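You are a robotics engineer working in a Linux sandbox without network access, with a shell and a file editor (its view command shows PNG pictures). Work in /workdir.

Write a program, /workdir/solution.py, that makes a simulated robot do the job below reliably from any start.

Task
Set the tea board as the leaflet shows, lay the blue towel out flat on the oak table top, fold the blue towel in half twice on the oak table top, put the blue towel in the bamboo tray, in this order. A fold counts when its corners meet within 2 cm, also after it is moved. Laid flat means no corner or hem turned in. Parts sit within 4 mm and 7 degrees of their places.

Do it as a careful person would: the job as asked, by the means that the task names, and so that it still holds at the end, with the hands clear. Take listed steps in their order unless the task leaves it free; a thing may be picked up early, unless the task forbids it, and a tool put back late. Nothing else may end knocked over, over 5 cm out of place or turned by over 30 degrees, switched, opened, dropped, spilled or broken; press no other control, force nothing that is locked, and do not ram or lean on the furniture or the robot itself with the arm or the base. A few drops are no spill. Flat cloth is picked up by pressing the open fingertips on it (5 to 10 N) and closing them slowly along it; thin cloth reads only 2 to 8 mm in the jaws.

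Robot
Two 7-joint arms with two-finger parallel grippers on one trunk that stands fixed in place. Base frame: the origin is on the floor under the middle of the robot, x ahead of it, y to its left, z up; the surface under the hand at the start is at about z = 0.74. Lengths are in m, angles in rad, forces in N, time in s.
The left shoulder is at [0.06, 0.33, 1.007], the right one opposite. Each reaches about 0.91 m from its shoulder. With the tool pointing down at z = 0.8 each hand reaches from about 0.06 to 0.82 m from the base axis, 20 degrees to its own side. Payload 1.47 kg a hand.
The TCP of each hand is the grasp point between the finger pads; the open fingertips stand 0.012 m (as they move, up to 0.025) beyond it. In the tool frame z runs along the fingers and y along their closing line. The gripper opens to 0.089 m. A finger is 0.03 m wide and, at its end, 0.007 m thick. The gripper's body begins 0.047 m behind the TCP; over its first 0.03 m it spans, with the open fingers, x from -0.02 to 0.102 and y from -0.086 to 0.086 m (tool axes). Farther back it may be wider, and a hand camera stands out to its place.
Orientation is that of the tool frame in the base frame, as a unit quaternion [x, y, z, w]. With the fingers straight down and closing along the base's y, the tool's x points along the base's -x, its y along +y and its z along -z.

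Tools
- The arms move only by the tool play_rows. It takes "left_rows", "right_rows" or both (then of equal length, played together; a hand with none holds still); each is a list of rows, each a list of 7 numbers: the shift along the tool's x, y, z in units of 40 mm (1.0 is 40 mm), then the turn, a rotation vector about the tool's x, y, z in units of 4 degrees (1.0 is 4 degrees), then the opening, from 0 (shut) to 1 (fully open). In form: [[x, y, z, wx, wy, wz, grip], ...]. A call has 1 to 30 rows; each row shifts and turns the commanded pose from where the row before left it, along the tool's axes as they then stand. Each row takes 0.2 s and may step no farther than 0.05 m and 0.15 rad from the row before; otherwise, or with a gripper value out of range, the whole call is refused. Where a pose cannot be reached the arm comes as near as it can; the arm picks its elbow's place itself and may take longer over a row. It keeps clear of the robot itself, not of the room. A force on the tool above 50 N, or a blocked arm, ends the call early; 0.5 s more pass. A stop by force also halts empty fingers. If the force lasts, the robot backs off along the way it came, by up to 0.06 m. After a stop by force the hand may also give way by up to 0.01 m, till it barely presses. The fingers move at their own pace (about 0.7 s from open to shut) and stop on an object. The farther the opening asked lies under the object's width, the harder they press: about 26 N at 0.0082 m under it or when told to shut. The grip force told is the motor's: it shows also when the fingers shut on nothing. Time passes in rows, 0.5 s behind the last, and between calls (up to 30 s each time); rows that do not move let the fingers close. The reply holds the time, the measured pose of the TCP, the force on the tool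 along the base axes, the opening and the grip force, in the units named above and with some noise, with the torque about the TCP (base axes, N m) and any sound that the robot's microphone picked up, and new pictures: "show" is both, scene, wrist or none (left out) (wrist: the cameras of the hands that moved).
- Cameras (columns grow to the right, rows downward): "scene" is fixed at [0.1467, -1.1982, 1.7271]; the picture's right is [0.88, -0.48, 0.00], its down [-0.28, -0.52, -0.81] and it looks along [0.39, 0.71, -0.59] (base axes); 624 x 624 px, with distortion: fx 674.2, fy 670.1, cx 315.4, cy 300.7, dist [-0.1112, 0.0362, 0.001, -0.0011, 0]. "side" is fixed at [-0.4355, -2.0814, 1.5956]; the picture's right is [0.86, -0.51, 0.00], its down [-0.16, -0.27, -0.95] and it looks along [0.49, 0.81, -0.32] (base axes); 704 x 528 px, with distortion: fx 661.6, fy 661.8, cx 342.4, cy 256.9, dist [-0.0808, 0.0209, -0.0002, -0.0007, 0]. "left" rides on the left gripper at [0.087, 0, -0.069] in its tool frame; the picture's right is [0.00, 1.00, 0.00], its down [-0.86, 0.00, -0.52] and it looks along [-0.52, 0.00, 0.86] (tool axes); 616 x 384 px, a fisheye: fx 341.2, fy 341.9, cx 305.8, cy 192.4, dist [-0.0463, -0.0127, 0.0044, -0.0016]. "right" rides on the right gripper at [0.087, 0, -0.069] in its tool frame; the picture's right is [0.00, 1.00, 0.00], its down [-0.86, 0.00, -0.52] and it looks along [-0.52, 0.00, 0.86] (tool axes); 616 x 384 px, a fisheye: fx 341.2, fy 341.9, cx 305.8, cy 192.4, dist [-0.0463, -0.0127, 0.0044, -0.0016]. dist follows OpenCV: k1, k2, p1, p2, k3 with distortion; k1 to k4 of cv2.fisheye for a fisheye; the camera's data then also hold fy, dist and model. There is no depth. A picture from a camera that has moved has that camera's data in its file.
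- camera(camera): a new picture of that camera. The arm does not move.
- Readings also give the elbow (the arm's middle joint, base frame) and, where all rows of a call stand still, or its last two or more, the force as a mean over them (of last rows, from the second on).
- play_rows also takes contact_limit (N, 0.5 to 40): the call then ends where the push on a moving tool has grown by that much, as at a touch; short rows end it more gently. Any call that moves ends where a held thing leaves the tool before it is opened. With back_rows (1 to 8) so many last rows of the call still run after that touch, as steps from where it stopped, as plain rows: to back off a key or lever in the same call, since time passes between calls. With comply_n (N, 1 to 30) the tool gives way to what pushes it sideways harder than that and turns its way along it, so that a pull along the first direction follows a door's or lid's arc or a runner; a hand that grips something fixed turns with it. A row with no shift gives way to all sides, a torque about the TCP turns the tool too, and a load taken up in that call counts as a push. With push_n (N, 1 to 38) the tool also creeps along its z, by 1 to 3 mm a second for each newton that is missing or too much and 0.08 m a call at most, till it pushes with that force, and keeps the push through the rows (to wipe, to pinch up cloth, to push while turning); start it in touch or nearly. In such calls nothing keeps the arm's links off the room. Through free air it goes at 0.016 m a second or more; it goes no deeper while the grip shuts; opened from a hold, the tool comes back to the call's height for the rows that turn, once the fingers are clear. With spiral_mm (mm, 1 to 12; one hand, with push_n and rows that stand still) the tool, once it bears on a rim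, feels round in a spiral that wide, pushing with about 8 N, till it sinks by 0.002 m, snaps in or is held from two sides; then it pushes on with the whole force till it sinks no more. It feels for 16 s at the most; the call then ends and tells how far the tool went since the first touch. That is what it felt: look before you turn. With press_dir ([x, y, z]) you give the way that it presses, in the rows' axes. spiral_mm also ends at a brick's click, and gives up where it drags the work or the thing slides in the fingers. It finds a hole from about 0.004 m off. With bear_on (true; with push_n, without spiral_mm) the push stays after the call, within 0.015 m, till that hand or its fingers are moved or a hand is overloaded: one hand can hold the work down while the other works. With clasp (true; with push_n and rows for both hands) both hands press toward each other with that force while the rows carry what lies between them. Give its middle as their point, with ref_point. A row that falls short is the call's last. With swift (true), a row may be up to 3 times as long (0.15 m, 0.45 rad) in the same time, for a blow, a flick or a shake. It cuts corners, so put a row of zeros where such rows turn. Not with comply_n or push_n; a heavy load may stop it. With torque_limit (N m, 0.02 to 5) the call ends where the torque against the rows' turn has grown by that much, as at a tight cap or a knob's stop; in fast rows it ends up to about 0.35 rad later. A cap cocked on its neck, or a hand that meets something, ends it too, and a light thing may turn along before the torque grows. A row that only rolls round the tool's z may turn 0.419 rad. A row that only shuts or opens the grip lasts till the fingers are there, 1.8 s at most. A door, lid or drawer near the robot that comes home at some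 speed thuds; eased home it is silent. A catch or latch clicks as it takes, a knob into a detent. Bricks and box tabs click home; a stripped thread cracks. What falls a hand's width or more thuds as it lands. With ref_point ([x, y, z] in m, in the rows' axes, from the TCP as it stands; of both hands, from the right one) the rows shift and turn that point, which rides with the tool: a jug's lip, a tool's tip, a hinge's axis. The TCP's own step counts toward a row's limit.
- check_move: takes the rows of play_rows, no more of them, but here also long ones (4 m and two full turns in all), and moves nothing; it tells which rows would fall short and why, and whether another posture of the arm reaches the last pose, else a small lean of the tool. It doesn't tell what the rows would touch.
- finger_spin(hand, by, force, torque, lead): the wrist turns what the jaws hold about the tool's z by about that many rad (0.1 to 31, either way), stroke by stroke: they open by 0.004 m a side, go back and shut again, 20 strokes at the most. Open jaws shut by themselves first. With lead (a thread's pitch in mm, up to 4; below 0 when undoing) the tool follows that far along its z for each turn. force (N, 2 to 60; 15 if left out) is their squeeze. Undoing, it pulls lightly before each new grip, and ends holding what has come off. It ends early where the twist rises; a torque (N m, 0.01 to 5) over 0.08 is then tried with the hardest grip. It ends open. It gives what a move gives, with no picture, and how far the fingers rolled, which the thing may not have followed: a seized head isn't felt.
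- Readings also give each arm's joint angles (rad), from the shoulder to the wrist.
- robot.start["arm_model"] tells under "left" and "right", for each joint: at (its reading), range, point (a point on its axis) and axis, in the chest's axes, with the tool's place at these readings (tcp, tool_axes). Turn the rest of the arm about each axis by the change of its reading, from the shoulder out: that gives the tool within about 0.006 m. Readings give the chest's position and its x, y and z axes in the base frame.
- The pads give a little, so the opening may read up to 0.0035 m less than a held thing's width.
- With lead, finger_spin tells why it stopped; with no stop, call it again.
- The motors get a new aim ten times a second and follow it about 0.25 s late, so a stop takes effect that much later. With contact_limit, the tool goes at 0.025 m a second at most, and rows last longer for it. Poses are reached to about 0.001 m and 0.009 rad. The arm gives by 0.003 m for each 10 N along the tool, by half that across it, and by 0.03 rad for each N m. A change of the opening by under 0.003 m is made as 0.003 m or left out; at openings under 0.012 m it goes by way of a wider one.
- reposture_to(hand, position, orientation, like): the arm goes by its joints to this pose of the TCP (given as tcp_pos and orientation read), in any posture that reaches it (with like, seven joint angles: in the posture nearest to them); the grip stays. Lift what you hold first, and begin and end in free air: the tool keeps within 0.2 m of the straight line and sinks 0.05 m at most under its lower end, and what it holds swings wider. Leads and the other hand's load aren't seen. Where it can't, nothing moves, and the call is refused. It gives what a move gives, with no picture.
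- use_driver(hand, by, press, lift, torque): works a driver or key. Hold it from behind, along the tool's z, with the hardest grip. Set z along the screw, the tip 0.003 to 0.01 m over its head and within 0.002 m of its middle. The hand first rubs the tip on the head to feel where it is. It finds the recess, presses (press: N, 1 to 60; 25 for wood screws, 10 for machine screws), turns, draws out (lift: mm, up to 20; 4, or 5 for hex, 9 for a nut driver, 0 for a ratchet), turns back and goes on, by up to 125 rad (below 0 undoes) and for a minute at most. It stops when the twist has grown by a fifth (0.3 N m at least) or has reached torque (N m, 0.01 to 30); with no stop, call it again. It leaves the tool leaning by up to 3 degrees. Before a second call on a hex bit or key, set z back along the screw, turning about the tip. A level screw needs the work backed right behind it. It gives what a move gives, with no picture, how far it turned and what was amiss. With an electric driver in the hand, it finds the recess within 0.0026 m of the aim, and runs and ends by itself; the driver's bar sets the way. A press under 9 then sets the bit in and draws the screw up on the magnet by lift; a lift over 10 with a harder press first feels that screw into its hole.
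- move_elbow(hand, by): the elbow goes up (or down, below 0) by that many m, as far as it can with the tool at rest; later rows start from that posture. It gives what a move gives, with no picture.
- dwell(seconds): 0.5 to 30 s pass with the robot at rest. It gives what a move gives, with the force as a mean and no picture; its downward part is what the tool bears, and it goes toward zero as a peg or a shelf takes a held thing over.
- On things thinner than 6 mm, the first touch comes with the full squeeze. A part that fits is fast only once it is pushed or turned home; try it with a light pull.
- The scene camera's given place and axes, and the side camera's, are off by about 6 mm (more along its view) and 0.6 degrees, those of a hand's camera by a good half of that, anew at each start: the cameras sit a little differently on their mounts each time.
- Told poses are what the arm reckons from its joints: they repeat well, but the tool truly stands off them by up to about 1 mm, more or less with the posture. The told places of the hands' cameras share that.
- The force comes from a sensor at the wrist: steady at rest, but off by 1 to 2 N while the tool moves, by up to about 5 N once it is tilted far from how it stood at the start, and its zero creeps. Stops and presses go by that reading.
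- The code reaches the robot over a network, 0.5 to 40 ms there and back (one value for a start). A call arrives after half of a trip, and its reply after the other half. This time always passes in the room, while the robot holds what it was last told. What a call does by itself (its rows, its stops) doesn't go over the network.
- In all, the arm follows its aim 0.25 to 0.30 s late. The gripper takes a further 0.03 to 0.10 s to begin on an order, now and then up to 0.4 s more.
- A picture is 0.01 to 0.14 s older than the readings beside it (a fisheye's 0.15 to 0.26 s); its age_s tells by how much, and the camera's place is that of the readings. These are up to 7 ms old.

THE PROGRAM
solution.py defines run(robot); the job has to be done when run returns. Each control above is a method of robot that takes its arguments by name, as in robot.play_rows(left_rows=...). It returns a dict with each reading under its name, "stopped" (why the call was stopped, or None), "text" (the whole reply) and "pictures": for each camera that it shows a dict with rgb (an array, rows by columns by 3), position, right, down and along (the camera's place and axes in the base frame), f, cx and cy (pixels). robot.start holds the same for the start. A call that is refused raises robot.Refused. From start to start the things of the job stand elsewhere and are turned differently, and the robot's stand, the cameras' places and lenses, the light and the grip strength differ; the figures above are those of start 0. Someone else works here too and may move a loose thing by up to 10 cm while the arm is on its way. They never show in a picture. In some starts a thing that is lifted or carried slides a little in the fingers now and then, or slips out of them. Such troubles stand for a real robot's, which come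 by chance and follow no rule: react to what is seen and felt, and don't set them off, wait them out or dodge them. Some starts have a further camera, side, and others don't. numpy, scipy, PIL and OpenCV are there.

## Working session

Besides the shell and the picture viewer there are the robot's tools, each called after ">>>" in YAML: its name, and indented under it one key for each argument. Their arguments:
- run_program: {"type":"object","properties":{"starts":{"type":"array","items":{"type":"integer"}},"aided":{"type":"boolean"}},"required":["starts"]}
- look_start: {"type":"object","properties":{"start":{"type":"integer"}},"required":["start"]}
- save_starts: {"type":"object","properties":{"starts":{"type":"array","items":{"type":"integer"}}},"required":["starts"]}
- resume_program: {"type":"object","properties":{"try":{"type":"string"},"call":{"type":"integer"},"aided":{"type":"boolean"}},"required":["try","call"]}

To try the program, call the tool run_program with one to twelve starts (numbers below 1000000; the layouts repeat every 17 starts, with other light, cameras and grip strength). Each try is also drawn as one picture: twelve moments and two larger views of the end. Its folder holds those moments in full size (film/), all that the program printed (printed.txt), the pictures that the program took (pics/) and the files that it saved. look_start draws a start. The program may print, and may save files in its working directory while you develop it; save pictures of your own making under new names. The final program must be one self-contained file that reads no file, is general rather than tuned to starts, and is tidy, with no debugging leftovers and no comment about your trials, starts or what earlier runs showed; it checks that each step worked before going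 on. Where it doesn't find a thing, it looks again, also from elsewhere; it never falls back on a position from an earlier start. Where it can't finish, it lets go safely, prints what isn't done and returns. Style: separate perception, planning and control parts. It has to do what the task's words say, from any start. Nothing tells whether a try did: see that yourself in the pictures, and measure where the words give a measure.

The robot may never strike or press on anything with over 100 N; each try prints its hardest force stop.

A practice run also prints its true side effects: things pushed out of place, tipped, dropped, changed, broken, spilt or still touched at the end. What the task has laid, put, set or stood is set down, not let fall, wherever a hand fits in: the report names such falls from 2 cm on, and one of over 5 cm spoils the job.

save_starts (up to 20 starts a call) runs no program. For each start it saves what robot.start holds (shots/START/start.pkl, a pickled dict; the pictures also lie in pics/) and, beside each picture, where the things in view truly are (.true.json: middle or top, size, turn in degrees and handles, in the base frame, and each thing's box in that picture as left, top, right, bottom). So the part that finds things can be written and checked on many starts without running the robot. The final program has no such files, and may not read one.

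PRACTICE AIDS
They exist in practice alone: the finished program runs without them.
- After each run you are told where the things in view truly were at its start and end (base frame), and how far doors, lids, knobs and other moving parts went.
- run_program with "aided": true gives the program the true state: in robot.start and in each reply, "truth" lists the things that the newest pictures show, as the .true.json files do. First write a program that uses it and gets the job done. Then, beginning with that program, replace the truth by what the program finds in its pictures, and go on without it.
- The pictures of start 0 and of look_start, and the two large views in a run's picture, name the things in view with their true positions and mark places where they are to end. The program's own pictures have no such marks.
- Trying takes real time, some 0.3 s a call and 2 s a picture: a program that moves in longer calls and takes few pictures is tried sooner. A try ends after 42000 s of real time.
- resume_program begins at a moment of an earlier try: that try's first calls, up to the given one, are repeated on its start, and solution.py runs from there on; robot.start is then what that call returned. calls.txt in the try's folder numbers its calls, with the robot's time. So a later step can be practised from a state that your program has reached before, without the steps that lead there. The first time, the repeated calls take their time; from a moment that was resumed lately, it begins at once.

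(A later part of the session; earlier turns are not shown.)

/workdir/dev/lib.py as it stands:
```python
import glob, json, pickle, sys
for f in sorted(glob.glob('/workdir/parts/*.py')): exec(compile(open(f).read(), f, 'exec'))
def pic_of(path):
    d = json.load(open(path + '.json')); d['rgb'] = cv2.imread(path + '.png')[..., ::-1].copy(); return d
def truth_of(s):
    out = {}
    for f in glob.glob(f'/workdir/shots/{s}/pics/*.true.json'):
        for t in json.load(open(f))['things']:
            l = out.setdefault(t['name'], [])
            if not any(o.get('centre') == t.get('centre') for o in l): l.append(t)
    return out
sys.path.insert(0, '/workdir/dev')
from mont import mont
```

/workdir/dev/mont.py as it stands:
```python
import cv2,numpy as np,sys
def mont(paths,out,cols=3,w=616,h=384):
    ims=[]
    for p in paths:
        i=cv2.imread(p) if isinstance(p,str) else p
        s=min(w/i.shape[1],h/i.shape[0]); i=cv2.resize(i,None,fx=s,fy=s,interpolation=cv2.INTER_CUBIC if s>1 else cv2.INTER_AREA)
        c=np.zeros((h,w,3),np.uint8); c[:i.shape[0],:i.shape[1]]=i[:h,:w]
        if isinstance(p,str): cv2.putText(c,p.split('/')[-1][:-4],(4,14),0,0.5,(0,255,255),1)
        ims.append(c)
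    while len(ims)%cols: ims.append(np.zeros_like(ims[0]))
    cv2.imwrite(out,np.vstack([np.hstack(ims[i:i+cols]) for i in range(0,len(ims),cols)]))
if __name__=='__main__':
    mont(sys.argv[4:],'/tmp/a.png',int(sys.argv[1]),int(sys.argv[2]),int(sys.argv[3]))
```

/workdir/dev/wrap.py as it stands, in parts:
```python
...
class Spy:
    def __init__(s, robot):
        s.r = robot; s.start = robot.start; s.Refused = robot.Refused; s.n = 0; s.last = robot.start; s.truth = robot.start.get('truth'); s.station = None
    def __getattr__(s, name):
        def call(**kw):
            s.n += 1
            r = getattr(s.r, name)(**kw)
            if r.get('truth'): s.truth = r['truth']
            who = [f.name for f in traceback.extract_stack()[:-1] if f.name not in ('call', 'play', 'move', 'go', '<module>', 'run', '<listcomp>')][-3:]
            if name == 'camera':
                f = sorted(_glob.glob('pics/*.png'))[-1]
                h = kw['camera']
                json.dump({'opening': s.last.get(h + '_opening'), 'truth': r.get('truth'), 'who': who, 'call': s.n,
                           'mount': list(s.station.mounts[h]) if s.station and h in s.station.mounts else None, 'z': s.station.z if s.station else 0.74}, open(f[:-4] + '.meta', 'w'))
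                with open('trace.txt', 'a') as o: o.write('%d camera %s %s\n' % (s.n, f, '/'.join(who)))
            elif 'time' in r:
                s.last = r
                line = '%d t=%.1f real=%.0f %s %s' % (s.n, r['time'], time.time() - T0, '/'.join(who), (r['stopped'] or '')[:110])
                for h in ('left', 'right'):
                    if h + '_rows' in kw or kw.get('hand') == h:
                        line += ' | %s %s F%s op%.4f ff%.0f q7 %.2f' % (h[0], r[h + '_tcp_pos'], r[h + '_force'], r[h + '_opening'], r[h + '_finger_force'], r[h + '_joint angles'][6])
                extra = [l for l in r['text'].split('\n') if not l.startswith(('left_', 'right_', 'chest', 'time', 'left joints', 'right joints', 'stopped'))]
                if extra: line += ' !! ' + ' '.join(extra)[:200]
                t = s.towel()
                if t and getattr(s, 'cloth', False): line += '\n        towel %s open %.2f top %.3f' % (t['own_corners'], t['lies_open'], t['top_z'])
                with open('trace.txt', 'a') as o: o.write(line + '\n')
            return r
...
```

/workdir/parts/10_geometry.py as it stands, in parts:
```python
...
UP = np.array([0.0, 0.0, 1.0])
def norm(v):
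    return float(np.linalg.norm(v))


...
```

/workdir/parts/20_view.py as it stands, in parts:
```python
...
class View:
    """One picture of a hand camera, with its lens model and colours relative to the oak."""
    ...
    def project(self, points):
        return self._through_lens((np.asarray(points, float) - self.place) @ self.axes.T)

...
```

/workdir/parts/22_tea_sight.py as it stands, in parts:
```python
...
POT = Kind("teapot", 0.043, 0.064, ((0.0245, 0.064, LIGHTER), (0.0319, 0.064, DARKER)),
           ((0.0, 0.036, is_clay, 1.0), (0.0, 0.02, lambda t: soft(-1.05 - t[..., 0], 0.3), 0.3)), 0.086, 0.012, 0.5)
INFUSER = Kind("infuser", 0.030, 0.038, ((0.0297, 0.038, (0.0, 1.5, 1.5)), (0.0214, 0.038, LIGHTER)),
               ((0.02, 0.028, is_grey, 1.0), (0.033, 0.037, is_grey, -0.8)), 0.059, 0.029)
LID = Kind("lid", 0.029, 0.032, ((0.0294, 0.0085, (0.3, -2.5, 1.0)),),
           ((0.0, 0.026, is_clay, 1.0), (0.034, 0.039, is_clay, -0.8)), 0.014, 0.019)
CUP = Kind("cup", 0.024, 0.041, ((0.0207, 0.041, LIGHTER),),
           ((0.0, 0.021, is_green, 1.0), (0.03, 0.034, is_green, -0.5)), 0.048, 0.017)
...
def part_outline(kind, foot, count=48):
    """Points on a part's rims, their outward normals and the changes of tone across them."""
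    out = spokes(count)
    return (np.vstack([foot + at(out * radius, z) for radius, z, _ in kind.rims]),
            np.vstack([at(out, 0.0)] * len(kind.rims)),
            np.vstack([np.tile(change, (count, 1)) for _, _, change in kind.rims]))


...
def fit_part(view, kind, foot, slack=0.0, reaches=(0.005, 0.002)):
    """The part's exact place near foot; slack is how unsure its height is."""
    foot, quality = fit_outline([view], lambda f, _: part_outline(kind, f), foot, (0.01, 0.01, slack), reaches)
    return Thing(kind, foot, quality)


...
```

>>> run_program:
  starts: [0,1,2,3,4,5,6,7]
  aided: true

```text
start 0: the program ran to its end; ended at 25 s after 14 calls; force stops 0; side effects: none; picture: runs/006_start0/film.png
truly, at the start (base frame, m): tea board middle [0.66, -0.407, 0.748], turned -89.0 degrees; clay teapot middle [0.502, -0.495, 0.772], turned 179.0 degrees; tea infuser middle [0.403, -0.421, 0.759], turned -100.0 degrees; teapot lid middle [0.495, -0.362, 0.756], turned -91.0 degrees; tea cup middle [0.496, -0.182, 0.76], turned 107.0 degrees; tea cup middle [0.408, -0.296, 0.76], turned 3.0 degrees; tea cup middle [0.609, -0.19, 0.76], turned 135.0 degrees; tea cup middle [0.499, -0.28, 0.76], turned -60.0 degrees; blue towel middle [0.584, -0.027, 0.759], its own corners [[0.627, 0.016, 0.748], [0.61, -0.097, 0.741], [0.575, -0.031, 0.787], [0.605, 0.104, 0.741]], 29% lying open; oak table top top [0.665, -0.09, 0.74], turned -90.0 degrees; cloth tray top [0.48, 0.26, 0.745], turned -90.0 degrees; bamboo tray middle [0.48, 0.26, 0.751], turned -90.0 degrees; tea set leaflet middle [0.87, -0.343, 0.873], turned -87.0 degrees
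truly, at the end (base frame, m): tea board middle [0.66, -0.407, 0.748], turned -89.0 degrees; clay teapot middle [0.502, -0.495, 0.772], turned 179.0 degrees; tea infuser middle [0.403, -0.421, 0.759], turned -100.0 degrees; teapot lid middle [0.495, -0.362, 0.756], turned -91.0 degrees; tea cup middle [0.496, -0.182, 0.76], turned 107.0 degrees; tea cup middle [0.408, -0.296, 0.76], turned 3.0 degrees; tea cup middle [0.609, -0.19, 0.76], turned 135.0 degrees; tea cup middle [0.499, -0.28, 0.76], turned -60.0 degrees; blue towel middle [0.584, -0.027, 0.759], its own corners [[0.627, 0.016, 0.748], [0.61, -0.097, 0.741], [0.575, -0.031, 0.787], [0.605, 0.104, 0.741]], 29% lying open; oak table top top [0.665, -0.09, 0.74], turned -90.0 degrees; cloth tray top [0.48, 0.26, 0.745], turned -90.0 degrees; tea set leaflet middle [0.87, -0.343, 0.873], turned -87.0 degrees; bamboo tray middle [0.48, 0.26, 0.751], turned -90.0 degrees
FAILED Refused('row 1 steps farther than a row can; nothing moved')

start 1: the program ran to its end; ended at 189 s after 125 calls; force stops 0; side effects: none; picture: runs/006_start1/film.png
truly, at the start (base frame, m): tea board middle [0.586, -0.259, 0.748], turned -88.0 degrees; clay teapot middle [0.46, -0.466, 0.772], turned 97.0 degrees; tea infuser middle [0.346, -0.331, 0.759], turned -95.0 degrees; teapot lid middle [0.444, -0.339, 0.756], turned -156.0 degrees; tea cup middle [0.362, -0.011, 0.76], turned 138.0 degrees; tea cup middle [0.393, -0.112, 0.76], turned -116.0 degrees; tea cup middle [0.362, -0.211, 0.76], turned 48.0 degrees; tea cup middle [0.447, -0.191, 0.76], turned -73.0 degrees; blue towel middle [0.537, 0.049, 0.759], its own corners [[0.562, 0.103, 0.744], [0.569, -0.014, 0.741], [0.537, 0.038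, 0.794], [0.508, 0.179, 0.741]], 26% lying open; oak table top top [0.615, -0.04, 0.74], turned -90.0 degrees; cloth tray top [0.43, 0.31, 0.745], turned -90.0 degrees; bamboo tray middle [0.43, 0.31, 0.751], turned -90.0 degrees; tea set leaflet middle [0.819, -0.229, 0.873], turned -91.0 degrees
truly, at the end (base frame, m): tea board middle [0.586, -0.259, 0.748], turned -89.0 degrees; clay teapot middle [0.585, -0.19, 0.784], turned -87.0 degrees; tea infuser middle [0.584, -0.189, 0.799], turned -93.0 degrees; teapot lid middle [0.584, -0.189, 0.827], turned -155.0 degrees; tea cup middle [0.362, -0.011, 0.76], turned 138.0 degrees; tea cup middle [0.393, -0.112, 0.76], turned -116.0 degrees; tea cup middle [0.362, -0.211, 0.76], turned 48.0 degrees; tea cup middle [0.447, -0.191, 0.76], turned -73.0 degrees; blue towel middle [0.537, 0.049, 0.759], its own corners [[0.562, 0.103, 0.744], [0.569, -0.014, 0.741], [0.537, 0.038, 0.794], [0.508, 0.179, 0.741]], 26% lying open; oak table top top [0.615, -0.04, 0.74], turned -90.0 degrees; cloth tray top [0.43, 0.31, 0.745], turned -90.0 degrees; bamboo tray middle [0.43, 0.31, 0.751], turned -90.0 degrees; tea set leaflet middle [0.819, -0.229, 0.873], turned -91.0 degrees
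FAILED Unfinished('the lid is not in its place')

start 2: the program ran to its end; ended at 80 s after 45 calls; force stops 0; side effects: none; picture: runs/006_start2/film.png
truly, at the start (base frame, m): tea board middle [0.482, -0.299, 0.748], turned -89.0 degrees; clay teapot middle [0.297, -0.469, 0.772], turned -54.0 degrees; tea infuser middle [0.273, -0.253, 0.759], turned -122.0 degrees; teapot lid middle [0.305, -0.344, 0.756], turned -88.0 degrees; tea cup middle [0.198, -0.107, 0.76], turned -62.0 degrees; tea cup middle [0.443, -0.119, 0.76], turned 63.0 degrees; tea cup middle [0.278, -0.062, 0.76], turned 103.0 degrees; tea cup middle [0.342, -0.154, 0.76], turned -90.0 degrees; blue towel middle [0.38, 0.051, 0.759], its own corners [[0.415, 0.106, 0.749], [0.419, -0.016, 0.741], [0.364, -0.002, 0.757], [0.368, 0.187, 0.741]], 29% lying open; oak table top top [0.515, -0.04, 0.74], turned -90.0 degrees; cloth tray top [0.33, 0.31, 0.745], turned -90.0 degrees; bamboo tray middle [0.33, 0.31, 0.751], turned -90.0 degrees; tea set leaflet middle [0.707, -0.315, 0.873], turned -94.0 degrees
truly, at the end (base frame, m): tea board middle [0.482, -0.299, 0.748], turned -89.0 degrees; clay teapot middle [0.297, -0.469, 0.772], turned -54.0 degrees; tea infuser middle [0.273, -0.253, 0.759], turned -122.0 degrees; teapot lid middle [0.305, -0.344, 0.756], turned -88.0 degrees; tea cup middle [0.198, -0.107, 0.76], turned -62.0 degrees; tea cup middle [0.443, -0.119, 0.76], turned 63.0 degrees; tea cup middle [0.278, -0.062, 0.76], turned 103.0 degrees; tea cup middle [0.342, -0.154, 0.76], turned -90.0 degrees; blue towel middle [0.38, 0.051, 0.759], its own corners [[0.415, 0.106, 0.749], [0.419, -0.016, 0.741], [0.364, -0.002, 0.757], [0.368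, 0.187, 0.741]], 29% lying open; oak table top top [0.515, -0.04, 0.74], turned -90.0 degrees; cloth tray top [0.33, 0.31, 0.745], turned -90.0 degrees; bamboo tray middle [0.33, 0.31, 0.751], turned -90.0 degrees; tea set leaflet middle [0.707, -0.315, 0.873], turned -94.0 degrees
FAILED Unfinished('the teapot is not in its place')

start 3: the program ran to its end; ended at 125 s after 64 calls; force stops 0; side effects: none; picture: runs/006_start3/film.png
truly, at the start (base frame, m): tea board middle [0.496, -0.085, 0.748], turned -96.0 degrees; clay teapot middle [0.285, -0.304, 0.772], turned 166.0 degrees; tea infuser middle [0.239, -0.102, 0.759], turned -87.0 degrees; teapot lid middle [0.353, -0.17, 0.756], turned -90.0 degrees; tea cup middle [0.267, 0.137, 0.76], turned 170.0 degrees; tea cup middle [0.346, 0.078, 0.76], turned -9.0 degrees; tea cup middle [0.355, -0.008, 0.76], turned -114.0 degrees; tea cup middle [0.318, -0.087, 0.76], turned 75.0 degrees; blue towel middle [0.343, 0.173, 0.758], its own corners [[0.382, 0.219, 0.743], [0.368, 0.099, 0.741], [0.351, 0.193, 0.782], [0.334, 0.307, 0.741]], 24% lying open; oak table top top [0.515, 0.11, 0.74], turned -90.0 degrees; cloth tray top [0.33, 0.46, 0.745], turned -90.0 degrees; tea set leaflet middle [0.703, -0.134, 0.873], turned -90.0 degrees; bamboo tray middle [0.33, 0.46, 0.751], turned -90.0 degrees
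truly, at the end (base frame, m): tea board middle [0.496, -0.084, 0.748], turned -96.0 degrees; clay teapot middle [0.504, -0.016, 0.784], turned -95.0 degrees; tea infuser middle [0.239, -0.102, 0.759], turned -87.0 degrees; teapot lid middle [0.353, -0.17, 0.756], turned -90.0 degrees; tea cup middle [0.267, 0.137, 0.76], turned 170.0 degrees; tea cup middle [0.346, 0.078, 0.76], turned -9.0 degrees; tea cup middle [0.355, -0.008, 0.76], turned -114.0 degrees; tea cup middle [0.318, -0.087, 0.76], turned 75.0 degrees; blue towel middle [0.343, 0.173, 0.758], its own corners [[0.382, 0.219, 0.743], [0.368, 0.099, 0.741], [0.351, 0.193, 0.782], [0.334, 0.307, 0.741]], 24% lying open; oak table top top [0.515, 0.11, 0.74], turned -90.0 degrees; cloth tray top [0.33, 0.46, 0.745], turned -90.0 degrees; bamboo tray middle [0.33, 0.46, 0.751], turned -90.0 degrees; tea set leaflet middle [0.703, -0.134, 0.873], turned -90.0 degrees
FAILED Unfinished('the teapot is not in its place')

start 4: the program ran to its end; ended at 101 s after 43 calls; force stops 0; side effects: none; picture: runs/006_start4/film.png
truly, at the start (base frame, m): tea board middle [0.55, -0.218, 0.748], turned -85.0 degrees; clay teapot middle [0.38, -0.404, 0.772], turned -16.0 degrees; tea infuser middle [0.306, -0.269, 0.759], turned -91.0 degrees; teapot lid middle [0.391, -0.273, 0.756], turned -101.0 degrees; tea cup middle [0.283, -0.054, 0.76], turned -82.0 degrees; tea cup middle [0.386, -0.04, 0.76], turned 117.0 degrees; tea cup middle [0.307, -0.181, 0.76], turned -143.0 degrees; tea cup middle [0.391, -0.184, 0.76], turned -125.0 degrees; blue towel middle [0.441, 0.11, 0.759], its own corners [[0.48, 0.161, 0.741], [0.463, 0.041, 0.741], [0.437, 0.128, 0.787], [0.421,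 0.226, 0.741]], 26% lying open; oak table top top [0.565, 0.01, 0.74], turned -90.0 degrees; cloth tray top [0.38, 0.36, 0.745], turned -90.0 degrees; bamboo tray middle [0.38, 0.36, 0.751], turned -90.0 degrees; tea set leaflet middle [0.776, -0.229, 0.873], turned -88.0 degrees
truly, at the end (base frame, m): tea board middle [0.55, -0.218, 0.748], turned -85.0 degrees; clay teapot middle [0.38, -0.404, 0.772], turned -16.0 degrees; tea infuser middle [0.306, -0.269, 0.759], turned -91.0 degrees; teapot lid middle [0.391, -0.273, 0.756], turned -101.0 degrees; tea cup middle [0.283, -0.054, 0.76], turned -82.0 degrees; tea cup middle [0.386, -0.04, 0.76], turned 117.0 degrees; tea cup middle [0.307, -0.181, 0.76], turned -143.0 degrees; tea cup middle [0.391, -0.184, 0.76], turned -125.0 degrees; blue towel middle [0.441, 0.11, 0.759], its own corners [[0.48, 0.161, 0.741], [0.463, 0.041, 0.741], [0.437, 0.128, 0.787], [0.421, 0.226, 0.741]], 26% lying open; oak table top top [0.565, 0.01, 0.74], turned -90.0 degrees; cloth tray top [0.38, 0.36, 0.745], turned -90.0 degrees; bamboo tray middle [0.38, 0.36, 0.751], turned -90.0 degrees
FAILED Unfinished('the teapot is not in its place')

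start 5: the program ran to its end; ended at 157 s after 89 calls; force stops 0; side effects: none; picture: runs/006_start5/film.png
truly, at the start (base frame, m): tea board middle [0.508, -0.208, 0.748], turned -89.0 degrees; clay teapot middle [0.331, -0.415, 0.772], turned -112.0 degrees; tea infuser middle [0.248, -0.252, 0.759], turned -52.0 degrees; teapot lid middle [0.305, -0.147, 0.756], turned 81.0 degrees; tea cup middle [0.213, -0.045, 0.76], turned 28.0 degrees; tea cup middle [0.328, -0.036, 0.76], turned -83.0 degrees; tea cup middle [0.35, -0.261, 0.76], turned -89.0 degrees; tea cup middle [0.427, -0.02, 0.76], turned -134.0 degrees; blue towel middle [0.429, 0.145, 0.757], its own corners [[0.466, 0.195, 0.745], [0.459, 0.072, 0.741], [0.281, 0.133, 0.741], [0.445, 0.275, 0.741]], 34% lying open; oak table top top [0.515, 0.06, 0.74], turned -90.0 degrees; cloth tray top [0.33, 0.41, 0.745], turned -90.0 degrees; tea set leaflet middle [0.714, -0.14, 0.873], turned -89.0 degrees; bamboo tray middle [0.33, 0.41, 0.751], turned -90.0 degrees
truly, at the end (base frame, m): tea board middle [0.549, -0.19, 0.748], turned -92.0 degrees; clay teapot middle [0.552, -0.121, 0.784], turned -94.0 degrees; tea infuser middle [0.491, -0.146, 0.774], turned -73.0 degrees; teapot lid middle [0.305, -0.147, 0.756], turned 81.0 degrees; tea cup middle [0.213, -0.045, 0.76], turned 28.0 degrees; tea cup middle [0.328, -0.036, 0.76], turned -83.0 degrees; tea cup middle [0.35, -0.261, 0.76], turned -89.0 degrees; tea cup middle [0.427, -0.02, 0.76], turned -134.0 degrees; blue towel middle [0.429, 0.145, 0.757], its own corners [[0.466, 0.195, 0.745], [0.459, 0.072, 0.741], [0.281, 0.133, 0.741], [0.445, 0.275, 0.741]], 34% lying open; oak table top top [0.515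, 0.06, 0.74], turned -90.0 degrees; cloth tray top [0.33, 0.41, 0.745], turned -90.0 degrees; bamboo tray middle [0.33, 0.41, 0.751], turned -90.0 degrees; tea set leaflet middle [0.727, -0.14, 0.873], turned -91.0 degrees
FAILED Unfinished('the infuser is not in its place')

start 6: the program ran to its end; ended at 102 s after 56 calls; force stops 0; side effects: none; picture: runs/006_start6/film.png
truly, at the start (base frame, m): tea board middle [0.535, -0.269, 0.748], turned 91.0 degrees; clay teapot middle [0.315, -0.418, 0.772], turned -168.0 degrees; tea infuser middle [0.376, -0.283, 0.759], turned 47.0 degrees; teapot lid middle [0.391, -0.182, 0.756], turned -98.0 degrees; tea cup middle [0.277, -0.049, 0.76], turned -72.0 degrees; tea cup middle [0.38, -0.037, 0.76], turned -3.0 degrees; tea cup middle [0.302, -0.176, 0.76], turned 57.0 degrees; tea cup middle [0.517, -0.053, 0.76], turned 80.0 degrees; blue towel middle [0.374, 0.089, 0.758], its own corners [[0.405, 0.137, 0.741], [0.406, 0.011, 0.741], [0.419, 0.077, 0.781], [0.359, 0.21, 0.741]], 24% lying open; oak table top top [0.565, 0.01, 0.74], turned -90.0 degrees; cloth tray top [0.38, 0.36, 0.745], turned -90.0 degrees; bamboo tray middle [0.38, 0.36, 0.751], turned -90.0 degrees; tea set leaflet middle [0.766, -0.218, 0.873], turned -88.0 degrees
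truly, at the end (base frame, m): tea board middle [0.534, -0.27, 0.748], turned 91.0 degrees; clay teapot middle [0.535, -0.338, 0.784], turned 90.0 degrees; tea infuser middle [0.376, -0.283, 0.759], turned 47.0 degrees; teapot lid middle [0.391, -0.182, 0.756], turned -98.0 degrees; tea cup middle [0.277, -0.049, 0.76], turned -72.0 degrees; tea cup middle [0.38, -0.037, 0.76], turned -3.0 degrees; tea cup middle [0.302, -0.176, 0.76], turned 57.0 degrees; tea cup middle [0.517, -0.053, 0.76], turned 80.0 degrees; blue towel middle [0.374, 0.089, 0.758], its own corners [[0.405, 0.137, 0.741], [0.406, 0.011, 0.741], [0.419, 0.077, 0.781], [0.359, 0.21, 0.741]], 24% lying open; oak table top top [0.565, 0.01, 0.74], turned -90.0 degrees; cloth tray top [0.38, 0.36, 0.745], turned -90.0 degrees; bamboo tray middle [0.38, 0.36, 0.751], turned -90.0 degrees; tea set leaflet middle [0.766, -0.218, 0.873], turned -88.0 degrees
FAILED Unfinished('the teapot is not in its place')

start 7: the program ran to its end; ended at 104 s after 51 calls; force stops 0; side effects: none; picture: runs/006_start7/film.png
truly, at the start (base frame, m): tea board middle [0.548, -0.185, 0.748], turned 84.0 degrees; clay teapot middle [0.433, -0.428, 0.772], turned -95.0 degrees; tea infuser middle [0.282, -0.295, 0.759], turned -90.0 degrees; teapot lid middle [0.404, -0.273, 0.756], turned -83.0 degrees; tea cup middle [0.297, -0.121, 0.76], turned 78.0 degrees; tea cup middle [0.393, -0.167, 0.76], turned -152.0 degrees; tea cup middle [0.397, -0.062, 0.76], turned 172.0 degrees; tea cup middle [0.299, -0.034, 0.76], turned -117.0 degrees; blue towel middle [0.482, 0.111, 0.76], its own corners [[0.505, 0.163, 0.748], [0.51, 0.045, 0.741], [0.487, 0.119, 0.788], [0.483, 0.234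, 0.741]], 24% lying open; oak table top top [0.565, 0.01, 0.74], turned -90.0 degrees; cloth tray top [0.38, 0.36, 0.745], turned -90.0 degrees; bamboo tray middle [0.38, 0.36, 0.751], turned -90.0 degrees; tea set leaflet middle [0.766, -0.234, 0.873], turned -90.0 degrees
truly, at the end (base frame, m): tea board middle [0.548, -0.185, 0.748], turned 84.0 degrees; clay teapot middle [0.433, -0.428, 0.772], turned -95.0 degrees; tea infuser middle [0.282, -0.295, 0.759], turned -90.0 degrees; teapot lid middle [0.404, -0.273, 0.756], turned -83.0 degrees; tea cup middle [0.297, -0.121, 0.76], turned 78.0 degrees; tea cup middle [0.393, -0.167, 0.76], turned -152.0 degrees; tea cup middle [0.397, -0.062, 0.76], turned 172.0 degrees; tea cup middle [0.299, -0.034, 0.76], turned -117.0 degrees; blue towel middle [0.482, 0.111, 0.76], its own corners [[0.505, 0.163, 0.748], [0.51, 0.045, 0.741], [0.487, 0.119, 0.788], [0.483, 0.234, 0.741]], 24% lying open; oak table top top [0.565, 0.01, 0.74], turned -90.0 degrees; cloth tray top [0.38, 0.36, 0.745], turned -90.0 degrees; bamboo tray middle [0.38, 0.36, 0.751], turned -90.0 degrees; tea set leaflet middle [0.766, -0.234, 0.873], turned -90.0 degrees
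FAILED Unfinished('the teapot is not in its place')
```

```bash
cd /workdir; for s in 0 1 2 3 4 5 6 7; do echo "== $s"; grep -v '^ *File\|^Traceback\|^    ' runs/006_start$s/log.txt | cut -c1-150; grep '^   [ls]' runs/006_start$s/log.txt | head -0; done; tail -5 runs/006_start0/trace.txt | cut -c1-220; cut -c1-170 runs/006_start2/trace.txt
```

```text
== 0
Refused: row 1 steps farther than a row can; nothing moved

mount [-0.9136  0.0316  0.9455 -2.4271  0.1639 -6.2499] 0.7417814368056991 real 92.17731308937073
== 1
   lower: board [-1.6  0.2  0. ] 0.64
   lower: in hand [0. 0. 0.]
   lower: ended [ 0.1 -0.9  2.1]
   seated: teapot [-0.8  0.5  0. ] 0.57 dz -2.1
   spout 1.1467096011624613
   lower: in hand [-0.1  1.5  1.7]
   lower: ended [0.3 0.5 5.5]
   seated: infuser [-0.3  0.9  0. ] 0.99 dz 0.8
   lower: in hand [-0.2  1.4  0.2]
   lower: ended [ 0.3  0.5 -2.5]
<run_path>.Unfinished: the lid is not in its place

mount [  1.2061   2.4465  -0.5509   0.8488  -1.7105 -10.4539] 0.7417696275901692 real 801.8412981033325
== 2
<run_path>.Unfinished: the teapot is not in its place

mount [-0.5958  0.9348  0.79    3.5919 -0.1551 -6.7287] 0.7399631143450162 real 328.0959436893463
== 3
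   lower: board [-0.4 -1.9  0. ] 0.5
   lower: in hand [0. 0. 0.]
   lower: ended [ 0.5 -0.2  3.2]
<run_path>.Unfinished: the teapot is not in its place

mount [-0.0164 -2.8803  1.3227  8.3041  0.2852 -7.9748] 0.7408360364475205 real 483.7972683906555
== 4
<run_path>.Unfinished: the teapot is not in its place

mount [ -5.1504  -0.3643  -6.0329  -2.2828 -19.5783  20.2853] 0.7431283964406328 real 365.0374596118927
== 5
   lower: board [ 0.1 -0.9  0. ] 0.47
   lower: in hand [0. 0. 0.]
   lower: ended [-0.1 -0.9  1.3]
   seated: teapot [1.3 1.  0. ] 0.57 dz -1.0
   spout -0.6168716676871586
   lower: in hand [0.5 2.3 1.9]
   lower: ended [ 1.9 -0.3 11.6]
<run_path>.Unfinished: the infuser is not in its place

mount [ 0.4893  0.1915 -4.0552 -7.5082 -4.5603 -9.5658] 0.742869334460869 real 670.8951988220215
== 6
   lower: board [1.9 0.5 0. ] 0.46
   lower: in hand [0. 0. 0.]
   lower: ended [0.4 0.2 3.8]
<run_path>.Unfinished: the teapot is not in its place

mount [  4.0184   2.9741   0.6466   4.5719   1.6024 -10.5508] 0.7401143787600396 real 388.95532608032227
== 7
<run_path>.Unfinished: the teapot is not in its place

mount [2.8773 1.6595 2.5919 1.9391 2.4217 5.389 ] 0.7407616251338661 real 343.96771454811096
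        towel [[0.627, 0.016, 0.748], [0.61, -0.097, 0.741], [0.575, -0.031, 0.787], [0.605, 0.104, 0.741]] open 0.29 top 0.800
11 camera pics/013_right.png calibrate/look_from/view
12 t=22.2 real=79 calibrate/look_from/travel  | r [0.6642, -0.4307, 0.8915] F[-0.4, 0.1, 0.1] op0.0889 ff0 q7 1.60
        towel [[0.627, 0.016, 0.748], [0.61, -0.097, 0.741], [0.575, -0.031, 0.787], [0.605, 0.104, 0.741]] open 0.29 top 0.800
13 camera pics/016_right.png calibrate/look_from/view
1 t=2.6 real=10 _run_code/park/travel  | l [0.3306, 0.4191, 1.0408] F[0.5, 0.0, 0.0] op0.0888 ff0 q7 -2.40
        towel [[0.415, 0.106, 0.749], [0.419, -0.016, 0.741], [0.364, -0.002, 0.757], [0.368, 0.187, 0.741]] open 0.29 top 0.798
2 t=5.0 real=18 lookout/look_from/travel  | r [0.4094, 0.0203, 1.0683] F[0.2, 0.8, -1.2] op0.0888 ff0 q7 -2.71
        towel [[0.415, 0.106, 0.749], [0.419, -0.016, 0.741], [0.364, -0.002, 0.757], [0.368, 0.187, 0.741]] open 0.29 top 0.798
3 camera pics/003_right.png lookout/look_from/view
4 t=8.3 real=33 lookout/look_from/travel  | r [0.41, -0.3601, 1.068] F[0.1, 0.5, -0.8] op0.0888 ff0 q7 -2.86
        towel [[0.415, 0.106, 0.749], [0.419, -0.016, 0.741], [0.364, -0.002, 0.757], [0.368, 0.187, 0.741]] open 0.29 top 0.798
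5 camera pics/006_right.png lookout/look_from/view
6 t=12.1 real=50 calibrate/look_from/travel  | r [0.4266, -0.2988, 0.9142] F[-0.1, 0.2, 0.0] op0.0888 ff0 q7 -2.53
        towel [[0.415, 0.106, 0.749], [0.419, -0.016, 0.741], [0.364, -0.002, 0.757], [0.368, 0.187, 0.741]] open 0.29 top 0.798
7 camera pics/008_right.png calibrate/look_from/view
8 t=15.5 real=64 calibrate/look_from/travel  | r [0.4789, -0.3037, 0.8937] F[-0.2, 0.1, -0.5] op0.0888 ff0 q7 -1.55
        towel [[0.415, 0.106, 0.749], [0.419, -0.016, 0.741], [0.364, -0.002, 0.757], [0.368, 0.187, 0.741]] open 0.29 top 0.798
9 camera pics/011_right.png calibrate/look_from/view
10 t=19.1 real=80 calibrate/look_from/travel  | r [0.4267, -0.2987, 0.9453] F[-0.9, -1.4, 0.8] op0.0888 ff0 q7 0.41
        towel [[0.415, 0.106, 0.749], [0.419, -0.016, 0.741], [0.364, -0.002, 0.757], [0.368, 0.187, 0.741]] open 0.29 top 0.798
11 camera pics/013_right.png calibrate/look_from/view
12 t=22.5 real=94 calibrate/look_from/travel  | r [0.4803, -0.3203, 0.8921] F[-0.3, -0.2, -0.1] op0.0888 ff0 q7 1.61
        towel [[0.415, 0.106, 0.749], [0.419, -0.016, 0.741], [0.364, -0.002, 0.757], [0.368, 0.187, 0.741]] open 0.29 top 0.798
13 camera pics/016_right.png calibrate/look_from/view
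14 t=27.3 real=115 measure_pot/look_from/travel  | r [0.3186, -0.5026, 0.894] F[-0.3, 0.1, -0.3] op0.0888 ff0 q7 0.47
        towel [[0.415, 0.106, 0.749], [0.419, -0.016, 0.741], [0.364, -0.002, 0.757], [0.368, 0.187, 0.741]] open 0.29 top 0.798
15 camera pics/018_right.png measure_pot/look_from/view
16 t=31.0 real=130 hover/look_from/travel  | r [0.2954, -0.4685, 0.8794] F[-0.2, 0.1, 0.1] op0.0888 ff0 q7 -0.76
        towel [[0.415, 0.106, 0.749], [0.419, -0.016, 0.741], [0.364, -0.002, 0.757], [0.368, 0.187, 0.741]] open 0.29 top 0.798
17 camera pics/021_right.png hover/look_from/view
18 t=36.2 real=150 lookout/look_from/travel  | r [0.4106, 0.02, 1.0669] F[-0.1, 0.7, -0.9] op0.0888 ff0 q7 -2.52
        towel [[0.415, 0.106, 0.749], [0.419, -0.016, 0.741], [0.364, -0.002, 0.757], [0.368, 0.187, 0.741]] open 0.29 top 0.798
19 camera pics/024_right.png lookout/look_from/view
20 t=39.6 real=165 lookout/look_from/travel  | r [0.409, -0.3598, 1.068] F[0.0, 0.9, -0.9] op0.0888 ff0 q7 -3.06
        towel [[0.415, 0.106, 0.749], [0.419, -0.016, 0.741], [0.364, -0.002, 0.757], [0.368, 0.187, 0.741]] open 0.29 top 0.798
21 camera pics/026_right.png lookout/look_from/view
22 t=42.9 real=178 measure_pot/look_from/travel  | r [0.2696, -0.4316, 0.8936] F[-0.1, -0.3, -0.1] op0.0888 ff0 q7 -1.98
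        towel [[0.415, 0.106, 0.749], [0.419, -0.016, 0.741], [0.364, -0.002, 0.757], [0.368, 0.187, 0.741]] open 0.29 top 0.798
23 camera pics/029_right.png measure_pot/look_from/view
24 t=46.4 real=194 lookout/look_from/travel  | r [0.4106, 0.0203, 1.068] F[0.1, 0.8, -0.9] op0.0888 ff0 q7 -2.55
        towel [[0.415, 0.106, 0.749], [0.419, -0.016, 0.741], [0.364, -0.002, 0.757], [0.368, 0.187, 0.741]] open 0.29 top 0.798
25 camera pics/031_right.png lookout/look_from/view
26 t=49.6 real=207 lookout/look_from/travel  | r [0.4085, -0.3598, 1.0672] F[0.1, 0.4, -0.8] op0.0888 ff0 q7 -3.06
        towel [[0.415, 0.106, 0.749], [0.419, -0.016, 0.741], [0.364, -0.002, 0.757], [0.368, 0.187, 0.741]] open 0.29 top 0.798
27 camera pics/034_right.png lookout/look_from/view
28 t=52.8 real=221 measure_pot/look_from/travel  | r [0.2689, -0.4314, 0.8947] F[-0.3, -0.2, 0.2] op0.0888 ff0 q7 -1.97
        towel [[0.415, 0.106, 0.749], [0.419, -0.016, 0.741], [0.364, -0.002, 0.757], [0.368, 0.187, 0.741]] open 0.29 top 0.798
29 camera pics/036_right.png measure_pot/look_from/view
30 t=56.2 real=235 lookout/look_from/travel  | r [0.41, 0.0197, 1.0701] F[0.0, 0.2, -0.6] op0.0888 ff0 q7 -2.55
        towel [[0.415, 0.106, 0.749], [0.419, -0.016, 0.741], [0.364, -0.002, 0.757], [0.368, 0.187, 0.741]] open 0.29 top 0.798
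31 camera pics/039_right.png lookout/look_from/view
32 t=59.5 real=248 lookout/look_from/travel  | r [0.4093, -0.3608, 1.0676] F[-0.2, 0.9, -0.7] op0.0888 ff0 q7 -3.06
        towel [[0.415, 0.106, 0.749], [0.419, -0.016, 0.741], [0.364, -0.002, 0.757], [0.368, 0.187, 0.741]] open 0.29 top 0.798
33 camera pics/041_right.png lookout/look_from/view
34 t=62.7 real=261 measure_pot/look_from/travel  | r [0.2696, -0.4319, 0.894] F[-0.2, -0.2, -0.1] op0.0888 ff0 q7 -1.98
        towel [[0.415, 0.106, 0.749], [0.419, -0.016, 0.741], [0.364, -0.002, 0.757], [0.368, 0.187, 0.741]] open 0.29 top 0.798
35 camera pics/044_right.png measure_pot/look_from/view
36 t=66.2 real=277 lookout/look_from/travel  | r [0.4089, 0.0212, 1.0664] F[0.0, 0.4, -0.6] op0.0888 ff0 q7 -2.54
        towel [[0.415, 0.106, 0.749], [0.419, -0.016, 0.741], [0.364, -0.002, 0.757], [0.368, 0.187, 0.741]] open 0.29 top 0.798
37 camera pics/046_right.png lookout/look_from/view
38 t=69.8 real=291 lookout/look_from/travel  | r [0.4115, -0.3602, 1.0666] F[0.3, 0.9, -1.0] op0.0888 ff0 q7 -3.06
        towel [[0.415, 0.106, 0.749], [0.419, -0.016, 0.741], [0.364, -0.002, 0.757], [0.368, 0.187, 0.741]] open 0.29 top 0.798
39 camera pics/049_right.png lookout/look_from/view
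40 t=73.1 real=303 measure_pot/look_from/travel  | r [0.2683, -0.432, 0.8944] F[-0.4, 0.0, 0.1] op0.0888 ff0 q7 -1.97
        towel [[0.415, 0.106, 0.749], [0.419, -0.016, 0.741], [0.364, -0.002, 0.757], [0.368, 0.187, 0.741]] open 0.29 top 0.798
41 camera pics/051_right.png measure_pot/look_from/view
42 t=76.5 real=315 lookout/look_from/travel  | r [0.4107, 0.0201, 1.0694] F[0.2, 0.4, -1.0] op0.0888 ff0 q7 -2.55
        towel [[0.415, 0.106, 0.749], [0.419, -0.016, 0.741], [0.364, -0.002, 0.757], [0.368, 0.187, 0.741]] open 0.29 top 0.798
43 camera pics/054_right.png lookout/look_from/view
44 t=79.8 real=326 lookout/look_from/travel  | r [0.4087, -0.361, 1.0675] F[-0.1, 0.6, -0.8] op0.0888 ff0 q7 -3.06
        towel [[0.415, 0.106, 0.749], [0.419, -0.016, 0.741], [0.364, -0.002, 0.757], [0.368, 0.187, 0.741]] open 0.29 top 0.798
45 camera pics/056_right.png lookout/look_from/view
```

```bash
cd /workdir && sed -i "s/if t and getattr(s, 'cloth', False)/if t and s.cloth/; s/s.station = None/s.station = None; s.cloth = False/" dev/wrap.py && cat >> dev/lib.py <<'EOF'
NAMES = {'clay teapot': POT, 'tea infuser': INFUSER, 'teapot lid': LID, 'tea cup': CUP}
def load(path, mount=None):
    if path.endswith('.png'): path = path[:-4]
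    m = json.load(open(path + '.meta'))
    v = View(pic_of(path), m['opening'], np.array(m['mount'] if mount is None else mount)); v.meta = m; v.path = path
    return v
def metas(run):
    for f in sorted(glob.glob(f'/workdir/runs/{run}/pics/*.meta')):
        yield f[:-5], json.load(open(f))
def crop(v, point, radius, marks=(), size=300, text=''):
    px = v.project(point); r = radius / norm(v.place - point) * 345; k = size / 2 / r
    x0, y0 = px[0] - r, px[1] - r
    im = cv2.warpAffine(v.rgb[..., ::-1].astype(np.uint8), np.array([[k, 0, -x0 * k], [0, k, -y0 * k]]), (size, size), flags=cv2.INTER_CUBIC)
    for pts, c in marks:
        for p in v.project(np.atleast_2d(pts)): cv2.circle(im, (int((p[0] - x0) * k + .5), int((p[1] - y0) * k + .5)), 1, c, -1)
    cv2.putText(im, text, (3, 13), 0, 0.42, (0, 255, 255), 1)
    return im
def true_things(m, name):
    return [t for t in m['truth'] if t['name'] == name]
def true_foot(t): return np.array(t['centre'][:2] + [t['foot_top_z'][0]])
EOF
cat > /tmp/t3.py <<'EOF'
exec(open('/workdir/dev/lib.py').read())
ims=[]
for s in (1,2,3,4,5,6,7):
    n=0
    for f,m in metas(f'006_start{s}'):
        if m['who'][0] in('measure_pot','hover') and n<4:
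            v=load(f); t=true_things(m,'clay teapot')
            if not t: continue
            foot=true_foot(t[0]); th=fit_part(v,POT,foot); n+=1
            ims.append(crop(v,foot+0.05*UP,0.075,[(part_outline(POT,th.foot)[0],(0,255,0))],250,f'{s} {f[-9:-6]} q{th.quality:.2f} {np.round((th.foot-foot)[:2]*1000,1)}'))
mont(ims,'/tmp/a.png',6,250,250)
EOF
python3 /tmp/t3.py
```

```text
(no output)
```

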